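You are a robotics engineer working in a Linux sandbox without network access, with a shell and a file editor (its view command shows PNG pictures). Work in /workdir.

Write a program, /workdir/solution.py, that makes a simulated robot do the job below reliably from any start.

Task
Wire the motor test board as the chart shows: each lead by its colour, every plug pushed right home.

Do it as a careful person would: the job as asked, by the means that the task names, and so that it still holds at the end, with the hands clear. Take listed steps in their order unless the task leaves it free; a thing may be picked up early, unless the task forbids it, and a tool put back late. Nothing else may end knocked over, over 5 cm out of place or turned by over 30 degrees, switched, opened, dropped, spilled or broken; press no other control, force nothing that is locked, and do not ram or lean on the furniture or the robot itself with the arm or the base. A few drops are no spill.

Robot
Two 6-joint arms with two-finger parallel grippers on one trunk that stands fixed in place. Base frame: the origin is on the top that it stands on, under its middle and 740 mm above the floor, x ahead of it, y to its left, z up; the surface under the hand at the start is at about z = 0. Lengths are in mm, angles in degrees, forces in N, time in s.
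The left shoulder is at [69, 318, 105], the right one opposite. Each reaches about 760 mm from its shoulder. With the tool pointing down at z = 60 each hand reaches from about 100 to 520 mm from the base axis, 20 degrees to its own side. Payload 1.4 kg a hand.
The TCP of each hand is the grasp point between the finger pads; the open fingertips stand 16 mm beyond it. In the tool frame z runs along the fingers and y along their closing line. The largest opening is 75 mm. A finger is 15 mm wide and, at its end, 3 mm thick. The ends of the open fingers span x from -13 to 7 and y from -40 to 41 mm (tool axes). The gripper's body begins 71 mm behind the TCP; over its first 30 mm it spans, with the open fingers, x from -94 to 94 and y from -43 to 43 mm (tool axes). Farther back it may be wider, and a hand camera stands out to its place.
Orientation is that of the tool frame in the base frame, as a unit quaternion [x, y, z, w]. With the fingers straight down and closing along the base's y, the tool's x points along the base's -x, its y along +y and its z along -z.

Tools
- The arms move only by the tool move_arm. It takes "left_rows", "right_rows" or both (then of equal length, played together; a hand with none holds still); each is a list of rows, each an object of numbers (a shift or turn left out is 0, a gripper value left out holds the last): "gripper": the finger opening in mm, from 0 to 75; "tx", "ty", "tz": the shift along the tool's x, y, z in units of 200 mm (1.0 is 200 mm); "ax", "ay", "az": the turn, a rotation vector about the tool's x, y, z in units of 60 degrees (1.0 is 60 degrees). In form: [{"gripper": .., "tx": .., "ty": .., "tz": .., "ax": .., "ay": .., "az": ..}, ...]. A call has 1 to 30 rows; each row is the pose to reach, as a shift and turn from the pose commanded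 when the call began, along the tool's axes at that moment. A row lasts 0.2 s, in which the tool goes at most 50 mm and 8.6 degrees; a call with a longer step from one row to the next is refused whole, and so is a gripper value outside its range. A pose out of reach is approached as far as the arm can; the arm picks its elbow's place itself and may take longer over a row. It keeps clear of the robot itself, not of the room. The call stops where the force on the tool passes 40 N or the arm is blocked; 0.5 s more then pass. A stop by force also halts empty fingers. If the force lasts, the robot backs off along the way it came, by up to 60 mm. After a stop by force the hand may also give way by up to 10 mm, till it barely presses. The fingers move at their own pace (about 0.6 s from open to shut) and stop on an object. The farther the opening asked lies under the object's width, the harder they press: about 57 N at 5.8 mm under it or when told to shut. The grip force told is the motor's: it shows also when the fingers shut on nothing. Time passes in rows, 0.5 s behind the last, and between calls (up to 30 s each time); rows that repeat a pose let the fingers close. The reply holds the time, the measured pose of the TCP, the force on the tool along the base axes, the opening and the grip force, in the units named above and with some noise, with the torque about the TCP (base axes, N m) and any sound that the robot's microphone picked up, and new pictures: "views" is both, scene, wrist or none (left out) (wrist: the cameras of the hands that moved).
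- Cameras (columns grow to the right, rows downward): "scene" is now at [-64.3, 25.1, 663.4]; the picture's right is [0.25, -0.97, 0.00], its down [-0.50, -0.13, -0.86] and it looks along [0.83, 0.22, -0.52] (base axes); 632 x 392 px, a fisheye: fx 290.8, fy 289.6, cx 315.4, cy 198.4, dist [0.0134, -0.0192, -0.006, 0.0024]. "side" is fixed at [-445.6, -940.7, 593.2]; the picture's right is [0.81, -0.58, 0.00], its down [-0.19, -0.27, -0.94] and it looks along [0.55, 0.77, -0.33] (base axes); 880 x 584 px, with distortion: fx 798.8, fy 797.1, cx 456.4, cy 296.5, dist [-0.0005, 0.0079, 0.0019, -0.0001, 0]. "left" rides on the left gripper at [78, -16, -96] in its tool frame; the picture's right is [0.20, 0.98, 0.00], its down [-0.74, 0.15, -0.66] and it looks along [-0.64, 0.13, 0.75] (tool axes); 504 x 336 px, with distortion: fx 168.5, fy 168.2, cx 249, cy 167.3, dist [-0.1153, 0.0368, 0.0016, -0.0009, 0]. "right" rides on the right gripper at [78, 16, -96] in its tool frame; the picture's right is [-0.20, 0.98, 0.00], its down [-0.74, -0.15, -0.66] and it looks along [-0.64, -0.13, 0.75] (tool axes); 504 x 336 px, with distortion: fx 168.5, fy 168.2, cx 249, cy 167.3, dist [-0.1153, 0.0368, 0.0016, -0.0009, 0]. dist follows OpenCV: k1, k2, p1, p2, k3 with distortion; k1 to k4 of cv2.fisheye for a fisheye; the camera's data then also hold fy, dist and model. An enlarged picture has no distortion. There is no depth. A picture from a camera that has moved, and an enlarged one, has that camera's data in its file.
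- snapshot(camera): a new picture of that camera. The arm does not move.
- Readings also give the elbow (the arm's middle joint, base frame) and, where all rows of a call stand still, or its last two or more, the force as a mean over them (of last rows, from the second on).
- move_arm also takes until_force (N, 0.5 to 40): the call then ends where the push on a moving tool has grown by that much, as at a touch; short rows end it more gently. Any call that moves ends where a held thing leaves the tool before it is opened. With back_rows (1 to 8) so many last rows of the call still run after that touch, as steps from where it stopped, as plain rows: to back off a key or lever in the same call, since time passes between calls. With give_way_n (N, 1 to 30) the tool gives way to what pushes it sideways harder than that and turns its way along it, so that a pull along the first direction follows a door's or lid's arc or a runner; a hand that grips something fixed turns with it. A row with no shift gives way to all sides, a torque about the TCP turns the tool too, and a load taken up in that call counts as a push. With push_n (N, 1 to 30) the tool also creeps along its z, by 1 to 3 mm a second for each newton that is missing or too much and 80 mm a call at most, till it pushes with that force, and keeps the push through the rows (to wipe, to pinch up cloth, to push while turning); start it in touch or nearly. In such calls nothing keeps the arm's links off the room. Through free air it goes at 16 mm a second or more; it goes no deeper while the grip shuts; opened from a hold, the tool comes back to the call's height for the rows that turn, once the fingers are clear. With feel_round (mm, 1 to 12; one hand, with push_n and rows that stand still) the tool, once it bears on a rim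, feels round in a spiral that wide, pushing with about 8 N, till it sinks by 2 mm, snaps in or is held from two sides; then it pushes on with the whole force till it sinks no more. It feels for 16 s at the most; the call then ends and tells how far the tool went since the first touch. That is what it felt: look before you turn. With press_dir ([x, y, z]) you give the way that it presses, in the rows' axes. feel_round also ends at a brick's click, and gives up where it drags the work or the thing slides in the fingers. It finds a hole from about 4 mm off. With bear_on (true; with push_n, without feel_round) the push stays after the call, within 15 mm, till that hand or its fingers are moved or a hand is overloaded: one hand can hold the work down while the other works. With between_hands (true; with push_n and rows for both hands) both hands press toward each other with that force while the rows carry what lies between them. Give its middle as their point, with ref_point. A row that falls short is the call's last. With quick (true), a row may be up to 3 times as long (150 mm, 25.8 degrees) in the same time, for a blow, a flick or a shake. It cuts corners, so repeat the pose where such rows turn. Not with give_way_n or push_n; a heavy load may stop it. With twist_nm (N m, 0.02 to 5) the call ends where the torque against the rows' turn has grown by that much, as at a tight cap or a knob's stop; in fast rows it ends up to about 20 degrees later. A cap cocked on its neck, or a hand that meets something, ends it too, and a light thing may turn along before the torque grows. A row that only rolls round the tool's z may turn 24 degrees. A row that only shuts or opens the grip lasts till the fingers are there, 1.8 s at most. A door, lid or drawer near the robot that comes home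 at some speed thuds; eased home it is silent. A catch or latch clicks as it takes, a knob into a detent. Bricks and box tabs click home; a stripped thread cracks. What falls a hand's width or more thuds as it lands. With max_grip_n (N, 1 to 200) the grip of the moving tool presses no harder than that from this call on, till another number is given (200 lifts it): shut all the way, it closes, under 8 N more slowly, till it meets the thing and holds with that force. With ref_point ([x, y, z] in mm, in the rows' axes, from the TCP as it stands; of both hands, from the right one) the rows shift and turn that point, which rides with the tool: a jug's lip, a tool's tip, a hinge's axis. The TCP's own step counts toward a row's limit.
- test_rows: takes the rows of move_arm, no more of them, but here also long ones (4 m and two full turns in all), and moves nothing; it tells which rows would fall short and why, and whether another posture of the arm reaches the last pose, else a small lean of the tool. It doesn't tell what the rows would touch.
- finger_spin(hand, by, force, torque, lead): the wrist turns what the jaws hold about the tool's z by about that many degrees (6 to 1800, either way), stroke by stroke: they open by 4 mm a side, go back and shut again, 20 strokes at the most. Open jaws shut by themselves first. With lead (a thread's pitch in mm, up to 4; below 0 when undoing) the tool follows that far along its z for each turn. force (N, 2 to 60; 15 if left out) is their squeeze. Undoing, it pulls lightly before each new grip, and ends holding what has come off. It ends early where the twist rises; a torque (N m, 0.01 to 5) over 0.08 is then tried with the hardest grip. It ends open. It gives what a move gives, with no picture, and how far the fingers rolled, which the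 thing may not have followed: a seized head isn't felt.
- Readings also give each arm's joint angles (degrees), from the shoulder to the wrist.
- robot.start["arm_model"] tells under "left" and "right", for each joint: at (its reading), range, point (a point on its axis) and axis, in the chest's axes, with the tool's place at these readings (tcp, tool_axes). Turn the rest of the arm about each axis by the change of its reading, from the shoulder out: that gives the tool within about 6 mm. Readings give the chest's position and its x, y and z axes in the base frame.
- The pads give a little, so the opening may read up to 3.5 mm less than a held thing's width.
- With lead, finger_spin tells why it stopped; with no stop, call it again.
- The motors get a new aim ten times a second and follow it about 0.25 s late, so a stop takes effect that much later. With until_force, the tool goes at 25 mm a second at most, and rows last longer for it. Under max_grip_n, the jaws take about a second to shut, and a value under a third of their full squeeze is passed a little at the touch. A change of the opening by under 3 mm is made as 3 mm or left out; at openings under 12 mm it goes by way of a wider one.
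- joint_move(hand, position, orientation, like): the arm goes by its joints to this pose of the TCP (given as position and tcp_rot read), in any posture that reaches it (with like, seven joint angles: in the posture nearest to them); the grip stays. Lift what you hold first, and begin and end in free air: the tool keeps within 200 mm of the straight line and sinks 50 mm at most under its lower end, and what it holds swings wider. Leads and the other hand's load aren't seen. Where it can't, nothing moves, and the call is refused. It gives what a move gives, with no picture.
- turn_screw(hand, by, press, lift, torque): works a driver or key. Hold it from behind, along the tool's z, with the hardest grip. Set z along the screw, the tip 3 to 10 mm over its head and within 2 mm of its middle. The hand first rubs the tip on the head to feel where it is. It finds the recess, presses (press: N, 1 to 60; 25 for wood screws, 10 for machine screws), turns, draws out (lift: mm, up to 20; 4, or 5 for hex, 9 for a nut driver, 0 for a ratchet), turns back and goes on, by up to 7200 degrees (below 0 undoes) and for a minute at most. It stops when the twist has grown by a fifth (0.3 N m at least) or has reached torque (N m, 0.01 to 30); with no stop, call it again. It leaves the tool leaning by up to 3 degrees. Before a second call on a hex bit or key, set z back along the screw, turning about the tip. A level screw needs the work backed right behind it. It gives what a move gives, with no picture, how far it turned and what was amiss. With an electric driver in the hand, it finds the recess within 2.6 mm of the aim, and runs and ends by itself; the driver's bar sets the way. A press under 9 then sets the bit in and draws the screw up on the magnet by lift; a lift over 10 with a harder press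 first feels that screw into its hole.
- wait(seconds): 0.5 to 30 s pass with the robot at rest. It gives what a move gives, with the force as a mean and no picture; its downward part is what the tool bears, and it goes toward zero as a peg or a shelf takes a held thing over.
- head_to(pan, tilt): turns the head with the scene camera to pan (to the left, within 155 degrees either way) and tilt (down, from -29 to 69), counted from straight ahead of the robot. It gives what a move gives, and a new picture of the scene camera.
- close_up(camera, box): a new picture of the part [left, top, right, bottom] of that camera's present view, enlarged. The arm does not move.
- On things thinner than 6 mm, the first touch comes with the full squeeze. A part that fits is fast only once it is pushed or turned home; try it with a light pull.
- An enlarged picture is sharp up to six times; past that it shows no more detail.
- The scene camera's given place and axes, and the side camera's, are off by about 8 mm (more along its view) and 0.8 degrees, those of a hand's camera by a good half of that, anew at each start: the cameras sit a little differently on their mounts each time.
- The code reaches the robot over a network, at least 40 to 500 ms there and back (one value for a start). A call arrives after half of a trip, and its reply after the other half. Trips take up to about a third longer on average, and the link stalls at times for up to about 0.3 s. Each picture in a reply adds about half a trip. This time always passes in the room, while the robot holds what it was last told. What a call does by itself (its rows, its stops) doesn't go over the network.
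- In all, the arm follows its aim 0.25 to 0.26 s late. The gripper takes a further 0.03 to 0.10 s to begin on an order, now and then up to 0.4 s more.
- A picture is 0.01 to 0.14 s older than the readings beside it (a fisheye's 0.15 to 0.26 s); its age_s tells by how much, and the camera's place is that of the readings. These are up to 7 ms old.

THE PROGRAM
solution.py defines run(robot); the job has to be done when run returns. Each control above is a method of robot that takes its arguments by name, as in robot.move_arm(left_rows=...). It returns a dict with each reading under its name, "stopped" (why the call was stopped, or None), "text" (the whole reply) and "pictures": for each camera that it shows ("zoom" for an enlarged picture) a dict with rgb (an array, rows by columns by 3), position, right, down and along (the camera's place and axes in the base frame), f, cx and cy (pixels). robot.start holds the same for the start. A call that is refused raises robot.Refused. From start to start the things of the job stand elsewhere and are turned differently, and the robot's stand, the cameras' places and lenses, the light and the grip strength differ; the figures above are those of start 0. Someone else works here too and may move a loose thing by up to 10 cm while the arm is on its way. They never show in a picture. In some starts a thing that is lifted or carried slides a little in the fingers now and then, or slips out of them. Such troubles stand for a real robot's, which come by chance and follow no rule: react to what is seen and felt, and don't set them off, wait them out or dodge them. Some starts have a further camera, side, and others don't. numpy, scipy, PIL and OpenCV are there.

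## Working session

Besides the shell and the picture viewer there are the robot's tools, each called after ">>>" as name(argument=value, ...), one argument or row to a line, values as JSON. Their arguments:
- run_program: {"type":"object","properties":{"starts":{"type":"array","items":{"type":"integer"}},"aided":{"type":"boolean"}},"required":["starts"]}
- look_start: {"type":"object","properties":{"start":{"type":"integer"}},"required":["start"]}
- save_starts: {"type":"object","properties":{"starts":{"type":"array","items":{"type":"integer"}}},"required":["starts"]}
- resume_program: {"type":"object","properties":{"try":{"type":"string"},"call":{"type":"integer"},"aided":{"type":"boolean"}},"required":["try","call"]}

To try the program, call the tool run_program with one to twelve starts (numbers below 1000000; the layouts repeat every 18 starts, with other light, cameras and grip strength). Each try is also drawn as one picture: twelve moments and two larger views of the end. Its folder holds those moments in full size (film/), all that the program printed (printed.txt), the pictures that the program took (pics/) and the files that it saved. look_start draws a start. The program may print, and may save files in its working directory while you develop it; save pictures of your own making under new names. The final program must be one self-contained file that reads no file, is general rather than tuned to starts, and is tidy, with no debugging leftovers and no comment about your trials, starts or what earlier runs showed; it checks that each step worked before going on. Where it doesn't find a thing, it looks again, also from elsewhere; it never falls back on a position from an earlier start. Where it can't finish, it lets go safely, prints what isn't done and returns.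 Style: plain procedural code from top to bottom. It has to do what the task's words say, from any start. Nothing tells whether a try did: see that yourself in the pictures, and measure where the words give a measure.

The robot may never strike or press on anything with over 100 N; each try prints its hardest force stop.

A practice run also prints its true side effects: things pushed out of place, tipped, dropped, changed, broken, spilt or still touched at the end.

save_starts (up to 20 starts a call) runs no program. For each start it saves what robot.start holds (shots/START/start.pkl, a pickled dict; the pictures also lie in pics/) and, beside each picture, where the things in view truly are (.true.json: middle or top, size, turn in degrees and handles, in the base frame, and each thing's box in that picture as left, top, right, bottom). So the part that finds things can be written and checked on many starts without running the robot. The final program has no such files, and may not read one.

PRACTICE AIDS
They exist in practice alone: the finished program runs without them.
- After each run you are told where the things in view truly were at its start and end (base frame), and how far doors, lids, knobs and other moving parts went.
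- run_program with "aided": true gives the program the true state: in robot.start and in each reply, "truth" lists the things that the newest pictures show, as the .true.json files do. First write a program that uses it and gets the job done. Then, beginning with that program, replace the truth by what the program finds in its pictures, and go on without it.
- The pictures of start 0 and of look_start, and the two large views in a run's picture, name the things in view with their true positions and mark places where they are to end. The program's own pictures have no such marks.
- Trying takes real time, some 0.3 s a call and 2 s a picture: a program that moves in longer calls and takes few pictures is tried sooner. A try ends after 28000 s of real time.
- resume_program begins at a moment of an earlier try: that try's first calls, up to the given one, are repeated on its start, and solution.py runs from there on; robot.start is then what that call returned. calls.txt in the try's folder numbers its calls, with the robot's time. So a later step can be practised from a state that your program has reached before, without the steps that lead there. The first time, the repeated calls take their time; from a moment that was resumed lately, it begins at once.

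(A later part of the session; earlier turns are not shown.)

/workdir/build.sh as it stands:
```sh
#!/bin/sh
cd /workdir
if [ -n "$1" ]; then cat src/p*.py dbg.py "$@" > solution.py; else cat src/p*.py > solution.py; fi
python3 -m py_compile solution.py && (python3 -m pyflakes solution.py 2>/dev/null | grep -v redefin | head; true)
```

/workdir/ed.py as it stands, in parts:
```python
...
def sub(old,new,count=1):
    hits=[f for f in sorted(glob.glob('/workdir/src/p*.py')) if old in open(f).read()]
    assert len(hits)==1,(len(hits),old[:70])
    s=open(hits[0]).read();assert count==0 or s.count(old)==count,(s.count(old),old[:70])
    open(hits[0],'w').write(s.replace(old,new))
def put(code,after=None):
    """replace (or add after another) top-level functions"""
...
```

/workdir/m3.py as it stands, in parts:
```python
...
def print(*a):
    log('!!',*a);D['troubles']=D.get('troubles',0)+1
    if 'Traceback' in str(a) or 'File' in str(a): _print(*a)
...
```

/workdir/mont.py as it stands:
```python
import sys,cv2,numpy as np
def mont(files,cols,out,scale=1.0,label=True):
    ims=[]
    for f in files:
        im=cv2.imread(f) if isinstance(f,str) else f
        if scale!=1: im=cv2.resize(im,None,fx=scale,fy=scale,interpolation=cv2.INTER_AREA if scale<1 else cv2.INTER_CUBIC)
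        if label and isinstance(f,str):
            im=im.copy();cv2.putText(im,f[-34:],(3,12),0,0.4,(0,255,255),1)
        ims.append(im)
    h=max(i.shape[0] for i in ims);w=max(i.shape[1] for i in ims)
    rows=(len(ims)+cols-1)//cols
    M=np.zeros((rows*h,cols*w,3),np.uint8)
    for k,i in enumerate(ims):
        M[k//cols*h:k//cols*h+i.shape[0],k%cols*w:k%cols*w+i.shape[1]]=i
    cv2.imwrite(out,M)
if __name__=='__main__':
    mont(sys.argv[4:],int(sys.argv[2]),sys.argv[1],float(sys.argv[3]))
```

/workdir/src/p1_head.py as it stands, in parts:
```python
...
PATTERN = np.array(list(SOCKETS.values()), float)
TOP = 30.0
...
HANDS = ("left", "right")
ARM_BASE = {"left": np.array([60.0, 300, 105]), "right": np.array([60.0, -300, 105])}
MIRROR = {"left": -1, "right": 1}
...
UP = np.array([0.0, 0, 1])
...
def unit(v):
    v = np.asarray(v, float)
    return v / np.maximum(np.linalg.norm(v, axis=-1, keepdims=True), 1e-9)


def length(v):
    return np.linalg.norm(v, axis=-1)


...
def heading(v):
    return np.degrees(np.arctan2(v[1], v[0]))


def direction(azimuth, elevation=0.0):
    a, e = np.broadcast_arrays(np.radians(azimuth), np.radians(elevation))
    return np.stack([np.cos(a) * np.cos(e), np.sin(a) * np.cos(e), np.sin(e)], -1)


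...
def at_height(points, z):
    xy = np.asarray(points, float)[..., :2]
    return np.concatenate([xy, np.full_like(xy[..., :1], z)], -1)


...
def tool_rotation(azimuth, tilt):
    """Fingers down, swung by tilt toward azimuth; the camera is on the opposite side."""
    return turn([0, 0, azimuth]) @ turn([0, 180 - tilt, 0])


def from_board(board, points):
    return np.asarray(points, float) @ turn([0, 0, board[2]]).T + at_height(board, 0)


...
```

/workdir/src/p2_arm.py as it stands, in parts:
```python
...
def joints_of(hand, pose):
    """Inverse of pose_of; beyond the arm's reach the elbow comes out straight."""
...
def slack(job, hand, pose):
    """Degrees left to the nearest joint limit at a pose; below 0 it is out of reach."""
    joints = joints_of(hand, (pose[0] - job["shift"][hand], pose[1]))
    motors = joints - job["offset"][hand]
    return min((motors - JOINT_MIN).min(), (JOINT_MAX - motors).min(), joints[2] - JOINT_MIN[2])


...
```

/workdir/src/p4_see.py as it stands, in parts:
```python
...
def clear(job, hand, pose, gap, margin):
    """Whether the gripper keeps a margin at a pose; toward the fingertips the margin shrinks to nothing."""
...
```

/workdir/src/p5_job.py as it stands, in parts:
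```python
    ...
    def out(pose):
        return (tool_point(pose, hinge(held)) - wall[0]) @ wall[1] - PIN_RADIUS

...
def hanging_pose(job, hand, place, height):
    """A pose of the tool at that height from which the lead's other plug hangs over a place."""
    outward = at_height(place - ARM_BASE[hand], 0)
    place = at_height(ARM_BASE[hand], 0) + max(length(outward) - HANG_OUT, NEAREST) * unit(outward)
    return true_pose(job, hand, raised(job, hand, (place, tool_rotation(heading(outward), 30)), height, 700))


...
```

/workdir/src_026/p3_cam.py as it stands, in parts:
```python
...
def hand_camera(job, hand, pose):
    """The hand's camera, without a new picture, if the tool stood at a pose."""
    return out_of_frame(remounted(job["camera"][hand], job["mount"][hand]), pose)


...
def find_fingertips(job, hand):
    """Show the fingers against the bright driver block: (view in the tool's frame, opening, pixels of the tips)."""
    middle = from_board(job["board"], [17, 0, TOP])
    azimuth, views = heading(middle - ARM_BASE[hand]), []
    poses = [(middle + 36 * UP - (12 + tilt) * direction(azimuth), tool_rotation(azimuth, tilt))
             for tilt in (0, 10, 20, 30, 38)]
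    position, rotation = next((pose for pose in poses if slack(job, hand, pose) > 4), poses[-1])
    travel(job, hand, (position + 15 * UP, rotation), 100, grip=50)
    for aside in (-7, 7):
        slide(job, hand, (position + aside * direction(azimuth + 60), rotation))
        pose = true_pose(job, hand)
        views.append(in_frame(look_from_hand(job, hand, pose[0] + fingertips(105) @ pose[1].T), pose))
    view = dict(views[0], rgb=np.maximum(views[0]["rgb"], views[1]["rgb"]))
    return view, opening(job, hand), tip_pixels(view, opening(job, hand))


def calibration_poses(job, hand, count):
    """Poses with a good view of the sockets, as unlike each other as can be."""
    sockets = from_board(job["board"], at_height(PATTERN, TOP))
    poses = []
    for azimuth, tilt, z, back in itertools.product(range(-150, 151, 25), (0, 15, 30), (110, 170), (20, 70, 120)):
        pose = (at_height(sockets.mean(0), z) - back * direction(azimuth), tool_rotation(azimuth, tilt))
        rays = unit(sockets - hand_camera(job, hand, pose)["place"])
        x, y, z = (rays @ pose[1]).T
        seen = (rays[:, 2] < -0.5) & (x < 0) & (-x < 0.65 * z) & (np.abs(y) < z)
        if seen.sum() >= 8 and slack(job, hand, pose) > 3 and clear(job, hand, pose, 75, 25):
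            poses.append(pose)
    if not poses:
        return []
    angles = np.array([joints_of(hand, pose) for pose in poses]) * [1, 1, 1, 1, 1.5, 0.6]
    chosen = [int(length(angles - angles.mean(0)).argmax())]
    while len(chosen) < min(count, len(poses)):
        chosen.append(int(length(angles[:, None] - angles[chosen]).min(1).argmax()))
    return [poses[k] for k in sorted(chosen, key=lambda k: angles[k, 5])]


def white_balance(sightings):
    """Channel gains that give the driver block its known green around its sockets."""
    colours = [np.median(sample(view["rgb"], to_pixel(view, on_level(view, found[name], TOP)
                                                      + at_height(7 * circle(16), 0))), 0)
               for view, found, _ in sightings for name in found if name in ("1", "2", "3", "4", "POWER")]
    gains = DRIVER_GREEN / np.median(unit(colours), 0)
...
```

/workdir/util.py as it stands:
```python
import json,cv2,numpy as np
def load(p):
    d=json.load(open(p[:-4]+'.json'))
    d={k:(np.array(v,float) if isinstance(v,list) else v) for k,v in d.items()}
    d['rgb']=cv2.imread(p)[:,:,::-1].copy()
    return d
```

```bash
cd /workdir && cat src/p9_run.py; cat m3.py; cat dbg.py; cat ed.py
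```

```text
# ---------------------------------------------------------------- the job

def empty_sockets(job, colour):
    """The sockets that a lead has yet to go into, the outer one first."""
    return sorted(set(job["wiring"][colour]) - set(job["seated"]), key=lambda name: -length(SOCKETS[name]))


def filled_sockets(job, colour):
    return [name for name in job["wiring"][colour] if name in job["seated"]]


def look_for(job, colour, place, size):
    """The loose plugs of a colour that the head sees round a place, each with how clear it is."""
    place = at_height(place, 0)
    tethers = [socket_place(job["board"], name) for name in filled_sockets(job, colour)]
    found = [(plug, quality) for plug, quality in find_plugs(job, look_from_head(job, place, size), colour, place, size + 30)
             if all(length(plug[0] - other) > 12 for other in job["mistaken"])
             and all(length(plug[0] - tether) < 280 for tether in tethers)]
    if size <= 150:
        return found
    closer = []
    for (middle, _), _ in found[:3]:
        if all(quality < 0.7 for _, quality in closer):
            closer += look_for(job, colour, middle, 150)
    return closer


def locate(job, colour):
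    """The loose plugs of a colour; the head looks where they last were, then all over, round the arms."""
    x, y, _ = job["board"]
    tethers = [socket_place(job["board"], name) for name in filled_sockets(job, colour)]
    wide = tethers or [(450, y + 440), (220, y + 450), (480, y - 420), (x, y), (200, y - 420)]
    looks = [(place, 150, stance) for place in job["last seen"].get(colour, []) for stance in STANCES]
    looks += [(place, 330, stance) for stance in STANCES[:3 - len(tethers)] for place in wide]
    found, done = [], []
    for place, size, stance in looks:
        if any(place is other for other in done):
            continue
        hand = "left" if place[1] > 0 else "right"
        park(job, HANDS[hand == "left"])
        park(job, hand, stance)
        found += look_for(job, colour, place, size)
        if size <= 150 and in_sight(job, {"place": job["eye"]}, ball(at_height(place, 0), 50)).all():
            done.append(place)
        enough = 0.5 if size <= 150 and colour in HUES else 0 if place is wide[-1] else 0.7
        if any(quality > enough for _, quality in found):
            found.sort(key=lambda fit: -fit[1])
            job["last seen"][colour] = [found[0][0][0]]
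            return [plug for plug, quality in found[:2 - len(tethers)] if quality > 0.65 * found[0][1]]
    job["mistaken"].clear()
    return []


def take_plug(job, colour, stuck):
    """Get a plug of a lead into a hand: a loose one or, to lay the lead afresh, the one that is plugged in."""
    hands, filled = takers(job, empty_sockets(job, colour)[0]), filled_sockets(job, colour)
    choices = [(plan_grasp(job, hand, plug)[0], hand, plug)
               for plug in ([] if filled and stuck else locate(job, colour)) for hand in HANDS]
    choices = [choice for choice in choices if choice[0] < (400 if filled else np.inf)]
    if choices:
        _, hand, plug = min(choices, key=lambda choice: choice[0] + 200 * (choice[1] not in hands))
    elif filled and takers(job, filled[0]):
        hand = takers(job, filled[0])[0]
    else:
        raise Trouble("no loose plug is in sight and within reach")
    park(job, HANDS[hand == "left"])
    job["busy"] = hand
    return hand, pick(job, hand, colour, plug) if choices else pull_out(job, hand, filled[0])


def next_plug(job, colour, stuck):
    """Put a plug into the first of its lead's empty sockets, or else move it to where that can be done."""
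    hand, held = take_plug(job, colour, stuck)
    sockets = empty_sockets(job, colour)
    hands = takers(job, sockets[0]) or [hand]
    if not (hand in hands and firmly_held(job, hand, held) and find_wall(job, hand, held, job["wiring"][colour])):
        put_down(job, hand, held, colour, hand if hand in hands else hands[0])
        return
    if len(sockets) == 2:
        lay_other_plug(job, hand, colour, sockets)
    held, view = stand_up(job, hand, held, colour)
    plug_in(job, hand, held, colour, view, sockets[0])
    job["seated"][sockets[0]] = colour
    job["tries"] = 0
    let_go(job, hand)


def free_hand(job, colour):
    """After a mishap, put down whatever the busy hand holds and draw it off."""
    hand = job["busy"]
    job["last seen"][colour] = [true_pose(job, hand)[0], *job["last seen"].get(colour, [])[:1]]
    with contextlib.suppress(Trouble):
        if holds_lead(job, hand):
            set_grip(job, hand, 0)
            put_down(job, hand, job["held"], colour, hand)
            return
    with contextlib.suppress(Trouble):
        let_go(job, hand)


def wire(job, colour):
    """Plug in both ends of a lead, trying again after each mishap."""
    job["tries"] = 0
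    for _ in range(14):
        try:
            if not empty_sockets(job, colour):
                return
            inspect(job)
            job["tries"] += 1
            next_plug(job, colour, job["tries"] % 5 == 0)
        except Trouble as trouble:
            print(f"{colour} lead: {trouble}")
            free_hand(job, colour)


def new_job(robot):
    job = {"robot": robot, "reply": robot.start, "whole": robot.start["pictures"], "sounds": [],
           "seated": {}, "last seen": {}, "trails": {}, "mistaken": [], "failed grasps": [],
           "busy": "left", "held": usual_hold(), "tether": None,
           "wiring": {}, "chart": None, "walls": [], "heaps": np.zeros((200, 400))}
    job["eye"] = as_view(job["whole"]["scene"])["place"]
    job["command"] = {hand: read_joints(job, hand) for hand in HANDS}
    job["camera"] = {hand: in_frame(as_view(job["whole"][hand]), read_pose(job, hand)) for hand in HANDS}
    return job


def prepare(job):
    """Find the board, read the chart and calibrate; returns whether all that worked."""
    cameras = ("scene",) + HANDS
    job.update(offset=dict.fromkeys(HANDS, np.zeros(6)), shift=dict.fromkeys(HANDS, np.zeros(3)),
               mount=dict.fromkeys(cameras, np.zeros(6)), balance={camera: np.ones(3) for camera in cameras})
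    try:
        find_board(job)
        for hand in HANDS:
            park(job, hand)
            anchor(job, hand)
        survey(job)
        calibrate(job)
        survey(job)
        remember_board(job)
    except Trouble as trouble:
        print(f"Getting ready: {trouble}")
        return False
    return True


def lead_order(job):
    """Far sockets before near ones, and inner before outer."""
    first = {colour: SOCKETS[names[0]] for colour, names in job["wiring"].items()}
    return sorted(first, key=lambda colour: (-first[colour][0], abs(first[colour][1])))


def run(robot):
    job = new_job(robot)
    if not any(prepare(job) for _ in range(3)):
        print("Not done: no lead is plugged in.")
        return
    for _ in range(3):
        for colour in lead_order(job):
            wire(job, colour)
        with contextlib.suppress(Trouble):
            inspect(job)
        missing = [f"{colour} into {name}" for colour in job["wiring"] for name in empty_sockets(job, colour)]
        if not missing:
            print("The board is wired as the chart shows.")
            return
    print("Not done: " + ", ".join(missing) + ".")
def hook(name,after=None,before=None):
    f=globals()[name]
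    def g(*a,**k):
        if before: before(*a,**k)
        r=f(*a,**k)
        if after: after(r,*a,**k)
        return r
    globals()[name]=g
def B(job,p): return to_board(job['board'],p).round().astype(int)
def f1(x): return round(float(x),1)
_print=print
def log(*a): _print(f"[{D['n']} t{D['job']['reply']['clock']:.0f} r{time.time()-D['t0']:.0f}]",*a,file=D['f'],flush=True)
class Enough(BaseException): pass
def print(*a):
    log('!!',*a);D['troubles']=D.get('troubles',0)+1
    if 'Traceback' in str(a) or 'File' in str(a): _print(*a)
def tr(job): return [(B(job,t['centre']).tolist(),t.get('tilt')) for t in true_plugs(D['c'])]
def begin(job,c,s):
    D.update(c=c);call(job,'wait',seconds=.5);save(job,f"job{D['n']}");log('==',c,empty_sockets(job,c),'stuck'*s)
    if D.get('troubles',0)>=TROUBLES or time.time()-D['t0']>SECONDS: raise Enough
hook('solve_calibration',lambda r,job,s,t:log('cal',round(r,2),job['board'],list(t),[len(v) for v in s.values()]))
hook('next_plug',before=begin)
hook('track_board',lambda r,job:(D['b'] is job['board'] or log('  board moved',job['board']-D['b']),rec('board',job,r)),lambda job:D.update(b=job['board']))
hook('pull_out',lambda r,job,h,n:log(' pulled',h,n,*D['steps']),lambda *a:D.update(steps=[]))
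hook('set_grip',lambda r,job,h,o,force=200:o==0 and force==200 and traceback.extract_stack()[-3].name in('pick','pull_out') and log('  shut',opening(job,h),tool_point(true_pose(job,h),PAD)-D['aim']))
hook('free_hand',before=lambda job,c:log('  free',opening(job,job['busy']),*D.get('steps',[])))
hook('find_plugs',lambda r,job,v,c,near,rad:(rec('hand' if rad<100 else 'head',job,v,near=near,radius=rad,colour=c),log('  see',rad,[(B(job,p[0]).tolist(),round(heading(p[1])),round(float(q),2)) for p,q in r[:3]])))
hook('pick',lambda r,job,h,c,p:log(' picked',h,hinge(r),round(held_angle(r)),opening(job,h)))
hook('put_down',lambda r,job,*a:log(' put down',B(job,job['last seen'][D['c']][0])))
hook('lay_other_plug',lambda r,job,*a:log(' laid',B(job,job['last seen'][D['c']][0])))
hook('look_at_held',lambda r,job,h,held:rec('held',job,r,hand=h,colour=D['c'],held=held))
hook('fit_held',lambda r,v,c,held,*a:log('  held',hinge(r[0]),f1(held_angle(r[0])),'exp',f1(held_angle(held)),round(float(r[1]),2),opening(D['job'],D['job']['busy']),tr(D['job'])))
def step(r,job,h,p):
    held,w=D['sw'];q=tool_point(true_pose(job,h),hinge(held))-w[0];D['steps'].append(f"{q@w[1]-PIN_RADIUS:.0f},{q[2]:.0f},{(job['command'][h]-read_joints(job,h))[3]:.1f},{opening(job,h)}")
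hook('press_on',step)
hook('swing',lambda r,job,h,held,w:log('  swung at',B(job,w[0]),round(heading(w[1])),*D['steps']),lambda job,h,held,w:D.update(sw=(held,w),steps=[]))
hook('socket_near',lambda r,v,g:D.update(sq=r[1]))
hook('touch_and_look',lambda r,job,h,held,c,v,s,az,side:log('  touch az',round(az),'hinge',hinge(r[0]),'socket off',(r[1]-s)[:2],round(D['sq'],2)))
hook('come_down',lambda r,job,h,p,t,tol,b:D.update(aim=t) or tol<1 and log('  down',tool_point(true_pose(job,h),p)-t))
hook('pushing',lambda r,h,j,p,f:D['steps'].append(f"{TOP-tool_point(true_pose(D['job'],h),p)[2]:.1f}/{D['job']['reply'][h+'_ft_force'][2]:.0f}"))
hook('anchor',before=lambda job,h:log('  anchor',h,job['command'][h]-read_joints(job,h)))
hook('plan_grasp',lambda r,job,h,p,like=None:like and r[1] and log('  plan',h,round(r[0]),r[2],read_joints(job,h).round()))
hook('push_home',lambda r,job,h,held,az,s:log('  push',r,tool_point(true_pose(job,h),pin_end(held))-s,job['sounds'],*D['steps']),lambda *a:D.update(steps=[]))
def main(job):
    D['job']=job;D['f']=open('log.txt','w')
    try:
        if not job['wiring']: prepare(job)
        if 'looks' not in job: job['chart']=(job['board'],job['chart'][0]);[park(job,h) for h in HANDS];remember_board(job)
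        for c in ORDER or lead_order(job): wire(job,c)
    except Enough: pass
    if holds_lead(job,job['busy']): let_go(job,job['busy'])
    inspect(job)
    rec('end',job,look_from_head(job,from_board(job['board'],[20,0,40]),230))
    _print(len(job['seated']),'seated',D.get('troubles',0),'troubles',round(time.time()-D['t0']),'s')
ORDER=None;TROUBLES=4;SECONDS=1200


# ======== development only
import pickle,time,traceback,glob,os
np.set_printoptions(precision=1,suppress=True,linewidth=200)
D={'n':0,'rec':[],'t0':time.time(),'log':[],'truth':[]}
_call=call
def call(job,control,**kw):
    t=time.time();D['n']+=1
    r=_call(job,control,**kw)
    if r.get('truth') and r.get('pictures'): D['truth']=r['truth']
    odd=[l for l in r['text'].split('\n') if l and not l.startswith(('left','right','chest','head','clock','Picture','picture','truth'))]
    D['log'].append((D['n'],control,round(time.time()-t,1),r.get('clock'),odd))
    odd=[o[:170] for o in odd if not o.startswith('stops so far')]
    if odd and control not in('close_up','head_to','snapshot'): log('   >>',odd,[f.name for f in traceback.extract_stack()[-7:-1] if f.name not in('g','drive','move')] if odd!=['heard: snap'] else '')
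    return r
def state(job): return pickle.loads(pickle.dumps({k:v for k,v in job.items() if k not in('looks','robot','whole','heaps','reply','camera')}|{'reply':{k:v for k,v in job['reply'].items() if k!='pictures'}}))
def rec(kind,job,view=None,**kw):
    if view is not None: view=dict(view,rgb=np.uint8(np.clip(view['rgb']+.5,0,255)))
    D['rec'].append(dict(kind=kind,n=D['n'],view=view,truth=D['truth'],job=state(job),**kw))
def true_plugs(colour,near=None):
    T=[t for t in D['truth'] if t['name']==colour+' plug']
    if near is not None: T.sort(key=lambda t:length(np.array(t['centre'])-near))
    return T
def say(job,*a): print(f"[{D['n']} t{job['reply']['clock']:.0f} r{time.time()-D['t0']:.0f}]",*a)
def save(job,name):
    pickle.dump(({k:v for k,v in job.items() if k!='robot'},D['n']),open(name+'.pkl','wb'))
def restore(robot):
    for f in sorted(glob.glob('/workdir/runs/*/job*.pkl'))[::-1]:
        job,n=pickle.load(open(f,'rb'))
        if all(np.allclose(job['reply'][h+k],robot.start[h+k],atol=a) for h in HANDS for k,a in(('_position',.35),('_joint angles',.11))) and abs(job['reply']['clock']-robot.start['clock'])<1.5:
            job={**new_job_keys(),**job,'robot':robot};D['n']=n;return job
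def run(robot):
    job=new_job(robot) if robot.start['clock']<0.5 else restore(robot)
    try: main(job)
    except Exception: print(traceback.format_exc()[-900:])
    finally:
        pickle.dump((D['rec'],{k:job[k] for k in('heaps','camera')}),open('rec.pkl','wb'));pickle.dump(D['log'],open('log.pkl','wb'))
def new_job_keys():
    class R: start=pickle.load(open('/workdir/shots/0/start.pkl','rb'))
    return new_job(R)
import glob
def sub(old,new,count=1):
    hits=[f for f in sorted(glob.glob('/workdir/src/p*.py')) if old in open(f).read()]
    assert len(hits)==1,(len(hits),old[:70])
    s=open(hits[0]).read();assert count==0 or s.count(old)==count,(s.count(old),old[:70])
    open(hits[0],'w').write(s.replace(old,new))
def put(code,after=None):
    """replace (or add after another) top-level functions"""
    import re
    for part in re.split(r'\n\n\n(?=def )',code.strip('\n')):
        name=re.match(r'def (\w+)',part).group(1)
        def find(n):
            for f in sorted(glob.glob('/workdir/src/p*.py')):
                s=open(f).read();m=re.search(r'^def '+n+r'\(.*?(?=\n\n\n\S|\n*\Z)',s,re.S|re.M)
                if m: return f,s,m
        hit=find(name)
        if hit: f,s,m=hit;s=s[:m.start()]+part+s[m.end():]
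        else: f,s,m=find(after);s=s[:m.end()]+'\n\n\n'+part+s[m.end():]
        open(f,'w').write(s);after=name
def drop(name):
    import re
    for f in sorted(glob.glob('/workdir/src/p*.py')):
        s=open(f).read();open(f,'w').write(re.sub(r'^def '+name+r'\(.*?(\n\n\n(?=\S)|\n*\Z)','',s,flags=re.S|re.M))
```

```bash
cd /workdir && cat off.py; echo ------; cat t8.py; echo -----; cat t9.py; echo ----; cat t4.py; echo ----; cat sm.py; echo; cat mock.py; ls runs | tail -30
```

```text
import glob,pickle,time,os,sys
exec(''.join(open(f).read() for f in sorted(glob.glob('src/p*.py'))))
from util import load
from mont import mont
np.set_printoptions(precision=1,suppress=True,linewidth=200)
def draw_plug(im,view,plug,col=(255,0,255)):
    m,w=plug;side=unit(np.cross(w,m-view['place']))
    P=np.vstack([m+PLUG_ALONG[:,None]*w+PLUG_RADIUS[:,None]*side,(m+PLUG_ALONG[:,None]*w-PLUG_RADIUS[:,None]*side)[::-1]])
    cv2.polylines(im,[np.int32(np.clip(to_pixel(view,P),-9999,9999)*16)],True,col,1,16,4)
def bgr(view): return np.uint8(np.clip(view['rgb'],0,255))[:,:,::-1].copy()
def recs(run):
    for d in sorted(glob.glob(f'runs/{run}*')):
        if not os.path.exists(d+'/rec.pkl'): continue
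        R,x=pickle.load(open(d+'/rec.pkl','rb'))
        for r in R:
            r['job'].update(x);r['dir']=d[5:]
            if r['view']: r['view']['rgb']=np.float32(r['view']['rgb'])
            yield r
def tplugs(r,c): return [np.array(t['centre']) for t in r['truth'] if t['name']==c+' plug']

def draw_board(im,view,board):
    for x0,x1,y0,y1,z in [PLATE,*BLOCKS,*MOTORS]:
        P=from_board(board,np.array([[x0,y0,z],[x1,y0,z],[x1,y1,z],[x0,y1,z],[x0,y0,z]]));P=np.vstack([np.linspace(a,b,40) for a,b in zip(P,P[1:])])
        for u in to_pixel(view,P)[in_picture(view,P)]: cv2.circle(im,tuple(np.int32(u)),1,(0,255,255),-1)
def crop(im,view,p,mm,size=336):
    u=to_pixel(view,p);k=size/2/(mm*view['lens'][0,0]/length(p-view['place']));return cv2.warpAffine(im,np.array([[k,0,size/2-k*u[0]],[0,k,size/2-k*u[1]]]),(size,size))
------
from off import *
B=[]
job,_=pickle.load(open('runs/031_start0/job229.pkl','rb'));job.update(seated={},walls=[],heaps=job['heaps']*0,offset=dict.fromkeys(HANDS,np.zeros(6)),shift=dict.fromkeys(HANDS,np.zeros(3)))
for s in range(18):
    p=pickle.load(open(f'shots/{s}/start.pkl','rb'))['pictures']['scene'];v=as_view(p)
    hue,sat,val=hue_saturation_value(p['rgb']);g=ndimage.binary_opening((abs(hue-115)<40)&(sat>.1)&(sat<.4)&(val>80),iterations=1);L,n=ndimage.label(g)
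    best=None
    for k in range(1,n+1):
        u=np.argwhere(L==k)[:,::-1].astype(float)
        if len(u)<600: continue
        q=on_level(v,cv2.fisheye.undistortPoints(u[None],v['lens'],np.array(p['dist'],float),P=v['lens'])[0],28)
        if best is None or q[:,0].mean()<best[:,0].mean(): best=q
    w=np.linalg.svd(best[:,:2]-best[:,:2].mean(0),full_matrices=False)[2][1];yaw=heading(w*np.sign(w[0]))
    b=np.r_[(best.mean(0)-16*direction(yaw))[:2],yaw];B.append(b);job['board']=b;job['chart']=(b,job['chart'][1])
    out=''
    for name in SOCKETS:
        out+=' '+name[-2:]+':'
        for h in HANDS:
            ok=[way_in(job,h,swung(usual_hold(),a),name) is not None for a in(10,15,20,26,32)]
            if any(ok): out+=h[0].upper() if all(ok) else h[0]+''.join('01'[o] for o in ok)
    print(s,b.round(),out)
pickle.dump(B,open('boards.pkl','wb'))
-----
from off import *
ims=[];seen=set()
for r in recs(sys.argv[1]):
    if r['kind'] not in('head','hand'): continue
    job,v,rad,c=r['job'],r['view'],r['radius'],sys.argv[2]
    P=find_plugs(job,v,c,r['near'],rad)
    if c=='white':
        q=[round(float(q),2) for p,q in P if length(p[0][:2]-job['board'][:2])<200]
        if q: print(r['dir'],r['n'],rad,q,end=';')
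    for t in tplugs(r,c):
        if abs(t[2]-44)>1 and length(t-r['near'])<rad and in_picture(v,t,15) and in_sight(job,v,t[None])[0] and not any(length(p[0]-t)<27 for p,q in P) and (rad,str(t//6)) not in seen:
            seen.add((rad,str(t//6)));tm=tint(v,c,r['near']);tm=np.uint8(np.dstack([tm[...,1],tm[...,0],tm[...,0]])*255)
            im=np.hstack([crop(i,v,t,50,170) for i in(bgr(v),tm)]);cv2.putText(im,f"{r['n']} {rad}",(2,12),0,.4,(0,255,255));ims.append(im)
if ims: mont(ims[:16],4,'v/a.png')
----
from off import *
import collections
S=collections.defaultdict(list);seen=set()
for r in recs(sys.argv[1]):
    if r['kind'] not in('hand','head') or r['radius']>200: continue
    job=r['job'];c=r['colour'];T=[t for t in tplugs(r,c) if abs(t[2]-44)>1 and length((t-r['near'])[:2])<r['radius']-30 and in_picture(r['view'],t,30)]
    key=(r['dir'],r['kind'],c,str(T))
    if key in seen or c=='white': continue
    seen.add(key);F=find_plugs(job,r['view'],c,r['near'],r['radius'])
    for t in T:
        q=max([q for p,q in F if length(p[0]-t)<22],default=0);S[r['kind'],'true'].append(q)
        if q<.5: print('low',r['dir'],r['n'],r['kind'],c,to_board(job['board'],t),round(q,2))
    for p,q in F:
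        if all(length(p[0]-t)>22 for t in tplugs(r,c)): S[r['kind'],'false'].append(q);q>.45 and print('false',r['dir'],r['n'],r['kind'],c,to_board(job['board'],p[0]),round(q,2))
for k,v in S.items(): print(k,len(v),np.percentile(v,[0,5,25,50,75,95,100])*10)
----
# compact summary of runs: python3 sm.py 026
import sys,glob,re
for d in sorted(glob.glob('/workdir/runs/'+sys.argv[1]+'*')):
    out=[];cur=''
    for l in open(d+'/log.txt'):
        m=re.match(r'\[(\d+) t\d+ r\d+\] (.*)',l)
        if not m: continue
        n,t=m.groups();t=t.strip()
        if t.startswith('cal'): cur+=t[:9]
        elif t.startswith('=='): out.append(cur);cur=f"{n} {t.split()[1][:3]}>{t.split(chr(39))[1][:6]}:"
        elif t.startswith('picked'): cur+=' '+t.split()[1][0]+t.split()[-2]
        elif t.startswith('put'): cur+=' put'
        elif t.startswith('pulled'): cur+=' PULL'
        elif t.startswith('board moved'): cur+=' BOARD'+t[11:]
        elif t.startswith('swung'): cur+=' sw'
        elif t.startswith('held'): a=re.search(r'\] (\S+) exp',t).group(1);cur+=f' {float(a):.0f}'
        elif t.startswith('touch'): cur=cur[:cur.rfind(' ')]+' T'
        elif t.startswith('down'): cur+='d'
        elif t.startswith('push'): cur+=f" OK{-float(re.search(r'(\S+?) *\]',t).group(1)):.1f}" if 'True' in t else 'p'
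        elif t.startswith('!!'): cur+=f' !!{n} '+t.split(':',1)[-1].replace('the ','')[:70]
        elif t.startswith('>>') and "['heard: snap']" not in t: cur+=f' >>{n} '+re.sub(r'; the commanded.*?one|\(the readings.*?\)','',t[3:])[:150]
        elif t.startswith('anchor') and int(n)>10: cur+=' anchor'
    print('##',d.split('/')[-1]);print(' | '.join(out+[cur]))

# kinematic smoke test: python3 mock.py [run prefix]
import sys,io,os
exec(open('off.py').read())
class Mock:
    class Refused(Exception): pass
    def __init__(s,job): s.job=job;s.r=dict(job['reply']);s.start=s.r;s.n=0;s.bad=0
    def rep(s,**k): s.n+=1;return dict(s.r,stopped=None,**{'text':''}|k)
    def put(s,h,p,R):
        s.r[h+'_position']=p;s.r[h+'_tcp_rot']=Rotation.from_matrix(R).as_quat()
    def move_arm(s,left_rows=None,right_rows=None,**k):
        h='left' if left_rows else 'right';rows=left_rows or right_rows;s.r['clock']+=.2*len(rows)+.7
        s.put(h,*pose_of(h,s.job['command'][h]))
        if 'gripper' in rows[0]: s.r[h+'_opening']=max(10.5,rows[0]['gripper'])
        return s.rep(text='heard: pop' if sys._getframe(3).f_code.co_name=='pull_out' else 'heard: snap')
    def joint_move(s,hand,position,orientation,like): s.put(hand,position,Rotation.from_quat(orientation).as_matrix());return s.rep()
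    def wait(s,**k): return s.rep()
    def head_to(s,**k): return s.rep(pictures=s.job['whole'])
    def close_up(s,camera,box): return s.rep(pictures={'zoom':s.job['whole'][camera]})
def touch_and_look(job,h,held,c,v,s,az,side): travel(job,h,upright_pose(held,az,s+12*UP));return held,s
_find,_fit,_put,_lay,_pick=find_plugs,fit_held,put_down,lay_other_plug,pick
def find_plugs(job,view,c,near,rad):
    _find(job,view,c,near,min(rad,60));return [(p,1) for p in W[c] if length(p[0]-near)<rad+100]
def fit_held(v,c,held,*a): _fit(v,c,held,*a);return held,.5
def put_down(job,h,held,c,t):
    _put(job,h,held,c,t);p=job['last seen'][c][0];W[c]=[(p,unit(at_height(true_pose(job,h)[1]@held[1],0)))];out.append(f'put{to_board(job["board"],p)[:2].astype(int)}')
def lay_other_plug(job,h,c,s):
    _lay(job,h,c,s);p=job['last seen'][c][0];W[c]=[(p,unit(at_height(p-socket_place(job['board'],s[0]),0)))];out.append(f'lay{to_board(job["board"],p)[:2].astype(int)}')
def pick(job,h,c,p):
    held=_pick(job,h,c,p);out.append(f'{h[0]}{held_angle(held):.0f}');return held
_np,_tb=next_plug,track_board;once=set()
def track_board(job): b=job['board'];v=_tb(job);job['board']=b;return v
def next_plug(job,c,s):
    s=len(sys.argv)>2 and bool(filled_sockets(job,c)) and (d,c) not in once
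    if s: once.add((d,c));out.append('PULL')
    _np(job,c,s)
for d in sorted(glob.glob('runs/'+sys.argv[1]+'*')):
    job,_=pickle.load(open(min(glob.glob(d+'/job*.pkl'),key=lambda f:int(f.split('job')[1][:-4])),'rb'))
    job['robot']=Mock(job);job['robot'].start=dict(job['reply'],pictures=job['whole'])
    for k,v in new_job(job['robot']).items(): job.setdefault(k,v)
    import json
    if isinstance(job['chart'],list): job['chart']=(job['board'],job['chart'][0])
    remember_board(job)
    T=sum((json.load(open(f))['things'] for f in glob.glob(f"shots/{int(d.split('start')[1])%18}/pics/*scene.true.json")),[]);W={}
    for c in COLOURS:
        l=[np.array(t['centre']) for t in T if t['name']==c+' lead'][0];P=[np.array(t['centre']) for t in T if t['name']==c+' plug'] or [l+[0,82,3]]
        W[c]=[(p,unit(at_height(np.mean(P,0)-l,0))) for p in P]
    t0=time.time();out=[]
    for c in lead_order(job): out.append('| '+c);wire(job,c)
    print(d[5:],job['board'],len(job['seated']),round(job['reply']['clock']),f'cpu {time.time()-t0:.0f}',*out)
021_start9
022_start2
022_start4
022_start6
022_start9
023_start0
023_start2
023_start6
023_start9
024_start0
024_start2
024_start6
024_start9
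025_start0
025_start2
025_start6
025_start9
026_start0
026_start2
026_start6
026_start9
027_start9
028_start6
029_start9
030_start6
031_start0
031_start15
031_start4
031_start6
032_start0
```

```bash
cd /workdir && cat > e1.py <<'EOF'
from ed import *
sub("(place, tool_rotation(heading(outward), 30)), height, 700))","(place, tool_rotation(heading(outward), 30)), height))")
EOF
python3 e1.py
cat > t1.py <<'EOF'
from off import *
B=pickle.load(open('boards.pkl','rb'))
job,_=pickle.load(open('runs/031_start0/job229.pkl','rb'));job.update(seated={},walls=[],heaps=job['heaps']*0,offset=dict.fromkeys(HANDS,np.zeros(6)),shift=dict.fromkeys(HANDS,np.zeros(3)))
for s,b in enumerate(B):
    job['board']=b;job['chart']=(b,job['chart'][1]);out=[]
    sockets = from_board(job["board"], at_height(PATTERN, TOP))
    for hand in HANDS:
        cnt={}
        for azimuth, tilt, z, back in itertools.product(range(-150, 151, 15), (0, 15, 30,40), (110, 170), (20, 70, 120,170,220)):
            pose = (at_height(sockets.mean(0), z) - back * direction(azimuth), tool_rotation(azimuth, tilt))
            if slack(job,hand,pose)<3: continue
            rays = unit(sockets - hand_camera(job, hand, pose)["place"])
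            x, y, z = (rays @ pose[1]).T
            seen = (rays[:, 2] < -0.5) & (x < 0) & (-x < 0.65 * z) & (np.abs(y) < z)
            if seen.sum()>=8 and clear(job, hand, pose, 75, 25): cnt[back]=cnt.get(back,0)+1
        out.append(cnt)
    print(s,b.round(),*out)
EOF
OMP_NUM_THREADS=1 python3 t1.py; OMP_NUM_THREADS=1 python3 t8.py
```

```text
0 [333. 192.  -0.] {20: 26, 70: 23, 120: 10, 170: 4} {120: 5, 70: 4, 170: 1}
1 [301. 202.   1.] {20: 26, 70: 22, 120: 8, 170: 2} {120: 5, 70: 6, 170: 1}
2 [314.  47.  -6.] {70: 20, 20: 24, 120: 7, 170: 4} {20: 19, 70: 17, 120: 8}
3 [341. -18.  -1.] {70: 16, 120: 8, 20: 14, 170: 3} {20: 21, 70: 19, 120: 9, 170: 1}
4 [311.  81.   5.] {20: 28, 70: 22, 120: 9, 170: 2} {20: 12, 70: 15, 120: 8}
5 [281. 229.   5.] {20: 29, 70: 21, 120: 7} {120: 4, 70: 2}
6 [334. -58.   1.] {70: 16, 120: 7, 20: 11, 170: 3} {20: 26, 70: 19, 120: 9, 170: 1}
7 [333. 121.   1.] {20: 25, 70: 23, 120: 9, 170: 4} {70: 9, 120: 6, 20: 6, 170: 1}
8 [345.  53.  -7.] {70: 19, 120: 8, 20: 23, 170: 4} {20: 14, 70: 14, 120: 8}
9 [342.  -9.  -0.] {20: 16, 70: 17, 120: 8, 170: 3} {20: 20, 70: 20, 120: 10, 170: 1}
10 [331. 172.  -5.] {20: 28, 70: 22, 120: 9, 170: 4} {70: 6, 120: 6, 20: 1, 170: 1}
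11 [275. 264.   0.] {20: 28, 70: 20, 120: 6} {70: 2, 120: 2}
12 [284. 162.   1.] {20: 28, 70: 23, 120: 8, 170: 3} {120: 7, 70: 8, 20: 3, 170: 1}
13 [272. 296.   2.] {20: 27, 70: 21, 120: 3} {170: 1, 120: 1}
14 [332. 239.   7.] {20: 29, 70: 21, 120: 8, 170: 1} {70: 2, 120: 1}
15 [326. 250.   4.] {20: 29, 70: 25, 120: 9, 170: 1} {170: 1, 120: 1, 70: 1}
16 [280. 122.   8.] {20: 27, 70: 21, 120: 7, 170: 2} {70: 13, 20: 10, 120: 5}
17 [310. 228.  -4.] {20: 30, 70: 23, 120: 8, 170: 2} {120: 3, 170: 1, 70: 1}
0 [333. 192.  -0.]  A:L B:L C:L D:Lr00011 1:L 2:L 3:Lr00001 4:Lr00111 ER:Lr00001 RY:L IN:Lr00111 UT:LR
1 [301. 202.   1.]  A:L B:L C:L D:Lr00011 1:L 2:L 3:Lr00001 4:Lr00111 ER:Lr00001 RY:L IN:Lr01111 UT:LR
2 [314.  47.  -6.]  A:L B:Lr00011 C:l01111r01111 D:l00011R 1:Lr00111 2:Lr01111 3:LR 4:LR ER:LR RY:Lr01111 IN:LR UT:LR
3 [341. -18.  -1.]  A:Lr00001 B:l01111r00111 C:l00011R D:R 1:Lr01111 2:LR 3:l01111R 4:l00111R ER:LR RY:LR IN:LR UT:l01111R
4 [311.  81.   5.]  A:L B:Lr00001 C:Lr00111 D:l00111R 1:Lr00011 2:Lr00111 3:LR 4:LR ER:LR RY:Lr00111 IN:LR UT:LR
5 [281. 229.   5.]  A:L B:L C:L D:Lr00011 1:L 2:L 3:Lr00001 4:Lr00011 ER:Lr00001 RY:L IN:Lr00111 UT:LR
6 [334. -58.   1.]  A:Lr00011 B:l00111r01111 C:l00001R D:R 1:LR 2:LR 3:l00111R 4:l00011R ER:LR RY:LR IN:LR UT:l00111R
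7 [333. 121.   1.]  A:L B:L C:Lr00011 D:l01111r00111 1:L 2:Lr00011 3:Lr00111 4:LR ER:Lr00111 RY:Lr00011 IN:LR UT:LR
8 [345.  53.  -7.]  A:L B:Lr00001 C:l00111r00111 D:l00011R 1:Lr00011 2:Lr00111 3:LR 4:LR ER:LR RY:Lr00111 IN:LR UT:LR
9 [342.  -9.  -0.]  A:Lr00001 B:l01111r00111 C:l00011r01111 D:l00001R 1:Lr01111 2:LR 3:LR 4:l00111R ER:LR RY:LR IN:LR UT:LR
10 [331. 172.  -5.]  A:L B:L C:Lr00001 D:Lr00111 1:L 2:L 3:Lr00011 4:Lr00111 ER:Lr00011 RY:L IN:Lr01111 UT:LR
11 [275. 264.   0.]  A:L B:L C:L D:Lr00001 1:L 2:L 3:L 4:Lr00011 ER:L RY:L IN:Lr00011 UT:Lr01111
12 [284. 162.   1.]  A:L B:L C:Lr00011 D:Lr01111 1:L 2:Lr00001 3:Lr00111 4:LR ER:Lr00111 RY:Lr00001 IN:LR UT:LR
13 [272. 296.   2.]  A:L B:L C:L D:L 1:L 2:L 3:L 4:Lr00001 ER:L RY:L IN:Lr00001 UT:Lr00111
14 [332. 239.   7.]  A:L B:L C:L D:L 1:L 2:L 3:L 4:Lr00001 ER:L RY:L IN:Lr00011 UT:Lr01111
15 [326. 250.   4.]  A:L B:L C:L D:L 1:L 2:L 3:L 4:Lr00001 ER:L RY:L IN:Lr00011 UT:Lr01111
16 [280. 122.   8.]  A:L B:Lr00001 C:Lr00011 D:Lr01111 1:Lr00001 2:Lr00011 3:Lr01111 4:LR ER:Lr01111 RY:Lr00111 IN:LR UT:LR
17 [310. 228.  -4.]  A:L B:L C:L D:Lr00011 1:L 2:L 3:Lr00001 4:Lr00011 ER:L RY:L IN:Lr00011 UT:LR
```

```bash
cd /workdir && cat > e1.py <<'EOF'
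from ed import *
put('''
def calibration_poses(job, hand, count):
    """Poses with a good view of the sockets, as unlike each other as can be."""
    sockets = from_board(job["board"], at_height(PATTERN, TOP))
    poses = []
    for aside, least in ((0, 8), (50, 8), (100, 7), (150, 7)):
        target = from_board(job["board"], [35, -MIRROR[hand] * aside, 0])
        for azimuth, tilt, z, back in itertools.product(range(-150, 151, 15), (0, 15, 30, 42), (110, 170),
                                                        (20, 70, 120, 170)):
            pose = (target + z * UP - back * direction(azimuth), tool_rotation(azimuth, tilt))
            rays = unit(sockets - hand_camera(job, hand, pose)["place"])
            x, y, z = (rays @ pose[1]).T
            seen = (rays[:, 2] < -0.5) & (x < 0) & (-x < 0.65 * z) & (np.abs(y) < z)
            if seen.sum() >= least and slack(job, hand, pose) > 3 and clear(job, hand, pose, 75, 25):
                poses.append(pose)
        if len(poses) >= 4 * count:
            break
    if not poses:
        return []
    angles = np.array([joints_of(hand, pose) for pose in poses]) * [1, 1, 1, 1, 1.5, 0.6]
    chosen = [int(length(angles - angles.mean(0)).argmax())]
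    while len(chosen) < min(count, len(poses)):
        chosen.append(int(length(angles[:, None] - angles[chosen]).min(1).argmax()))
    return [poses[k] for k in sorted(chosen, key=lambda k: angles[k, 5])]
''')
sub('''    middle = from_board(job["board"], [17, 0, TOP])
    azimuth, views = heading(middle - ARM_BASE[hand]), []
    poses = [(middle + 36 * UP - (12 + tilt) * direction(azimuth), tool_rotation(azimuth, tilt))
             for tilt in (0, 10, 20, 30, 38)]
''','''    poses, views = [], []
    for aside, tilt in ((0, 0), (0, 10), (0, 20), (0, 30), (0, 38), (25, 38), (50, 38)):
        middle = from_board(job["board"], [17, -MIRROR[hand] * aside, TOP])
        azimuth = heading(middle - ARM_BASE[hand])
        poses.append((middle + 36 * UP - (12 + tilt) * direction(azimuth), tool_rotation(azimuth, tilt)))
''')
EOF
python3 e1.py
cat > t1.py <<'EOF'
from off import *
B=pickle.load(open('boards.pkl','rb'))
job,_=pickle.load(open('runs/031_start0/job229.pkl','rb'));job.update(seated={},walls=[],heaps=job['heaps']*0,offset=dict.fromkeys(HANDS,np.zeros(6)),shift=dict.fromkeys(HANDS,np.zeros(3)))
for s,b in enumerate(B):
    job['board']=b;job['chart']=(b,job['chart'][1]);out=[]
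    for hand in HANDS[1:]:
        t=time.time();P=calibration_poses(job,hand,6)
        sl=[]
        for aside, tilt in ((0, 0), (0, 10), (0, 20), (0, 30), (0, 38), (25, 38), (50, 38)):
            middle = from_board(job["board"], [17, -MIRROR[hand] * aside, TOP]);azimuth = heading(middle - ARM_BASE[hand])
            sl.append(round(slack(job,hand,(middle + 36 * UP - (12 + tilt) * direction(azimuth), tool_rotation(azimuth, tilt)))))
        out+=[len(P),np.ptp([joints_of(hand,p) for p in P],axis=0).round(),round(time.time()-t,1),sl]
    print(s,b.round(),*out)
EOF
OMP_NUM_THREADS=1 python3 t1.py
```

```text
0 [333. 192.  -0.] 6 [ 24.  24.  37.  29.  73. 110.] 0.1 [-23, -23, -23, 27, 45, 53, 59]
1 [301. 202.   1.] 6 [ 31.  26.  38.  38.  52. 114.] 0.1 [-23, -23, -11, 30, 48, 55, 61]
2 [314.  47.  -6.] 6 [ 37.  54.  63.  43.  77. 131.] 0.1 [5, 25, 42, 57, 55, 51, 46]
3 [341. -18.  -1.] 6 [ 52.  44.  52.  45.  59. 158.] 0.1 [12, 29, 44, 58, 49, 45, 42]
4 [311.  81.   5.] 6 [ 37.  39.  48.  39.  66. 133.] 0.1 [-23, 20, 39, 56, 62, 57, 53]
5 [281. 229.   5.] 6 [21. 21. 33. 26. 66. 98.] 0.1 [-23, -23, -23, 21, 41, 49, 56]
6 [334. -58.   1.] 6 [ 44.  43.  45.  44.  60. 177.] 0.1 [17, 32, 45, 53, 43, 40, 37]
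7 [333. 121.   1.] 6 [ 38.  38.  52.  40.  57. 138.] 0.1 [-23, -12, 28, 50, 64, 68, 63]
8 [345.  53.  -7.] 6 [ 35.  47.  49.  43.  76. 129.] 0.1 [-18, 21, 39, 56, 61, 56, 52]
9 [342.  -9.  -0.] 6 [ 51.  44.  54.  47.  59. 158.] 0.1 [11, 28, 43, 58, 50, 47, 44]
10 [331. 172.  -5.] 6 [ 32.  34.  38.  36.  62. 111.] 0.1 [-23, -23, 5, 36, 52, 59, 66]
11 [275. 264.   0.] 6 [ 25.  16.  30.  41.  58. 103.] 0.1 [-23, -23, -23, 2, 30, 40, 48]
12 [284. 162.   1.] 6 [ 32.  36.  47.  29.  66. 125.] 0.1 [-23, -23, 24, 47, 61, 67, 65]
13 [272. 296.   2.] 6 [15. 14. 20. 33. 41. 82.] 0.1 [-23, -23, -23, -23, 14, 27, 37]
14 [332. 239.   7.] 6 [ 21.  18.  27.  40.  48. 104.] 0.1 [-23, -23, -23, -1, 28, 37, 45]
15 [326. 250.   4.] 6 [22. 20. 26. 33. 44. 89.] 0.1 [-23, -23, -23, -10, 25, 35, 43]
16 [280. 122.   8.] 6 [ 35.  42.  58.  37.  52. 118.] 0.0 [-23, 13, 37, 54, 67, 62, 57]
17 [310. 228.  -4.] 6 [23. 16. 29. 27. 65. 91.] 0.1 [-23, -23, -23, 16, 38, 47, 54]
```

```bash
cd /workdir && cat > e1.py <<'EOF'
from ed import *
sub('''    poses, views = [], []
    for aside, tilt in ((0, 0), (0, 10), (0, 20), (0, 30), (0, 38), (25, 38), (50, 38)):
        middle = from_board(job["board"], [17, -MIRROR[hand] * aside, TOP])
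        azimuth = heading(middle - ARM_BASE[hand])
        poses.append((middle + 36 * UP - (12 + tilt) * direction(azimuth), tool_rotation(azimuth, tilt)))
''','''    middle = from_board(job["board"], [17, 0, TOP])
    azimuth, views = heading(middle - ARM_BASE[hand]), []
    poses = [(middle + 36 * UP - (12 + tilt) * direction(azimuth), tool_rotation(azimuth, tilt))
             for tilt in (0, 10, 20, 30, 38)]
''')
EOF
python3 e1.py; cat > m7.py <<'EOF'
TROUBLES=12;SECONDS=3600
EOF
./build.sh m3.py m7.py; OMP_NUM_THREADS=1 python3 t9.py 031 black
```

```text
(no output)
```

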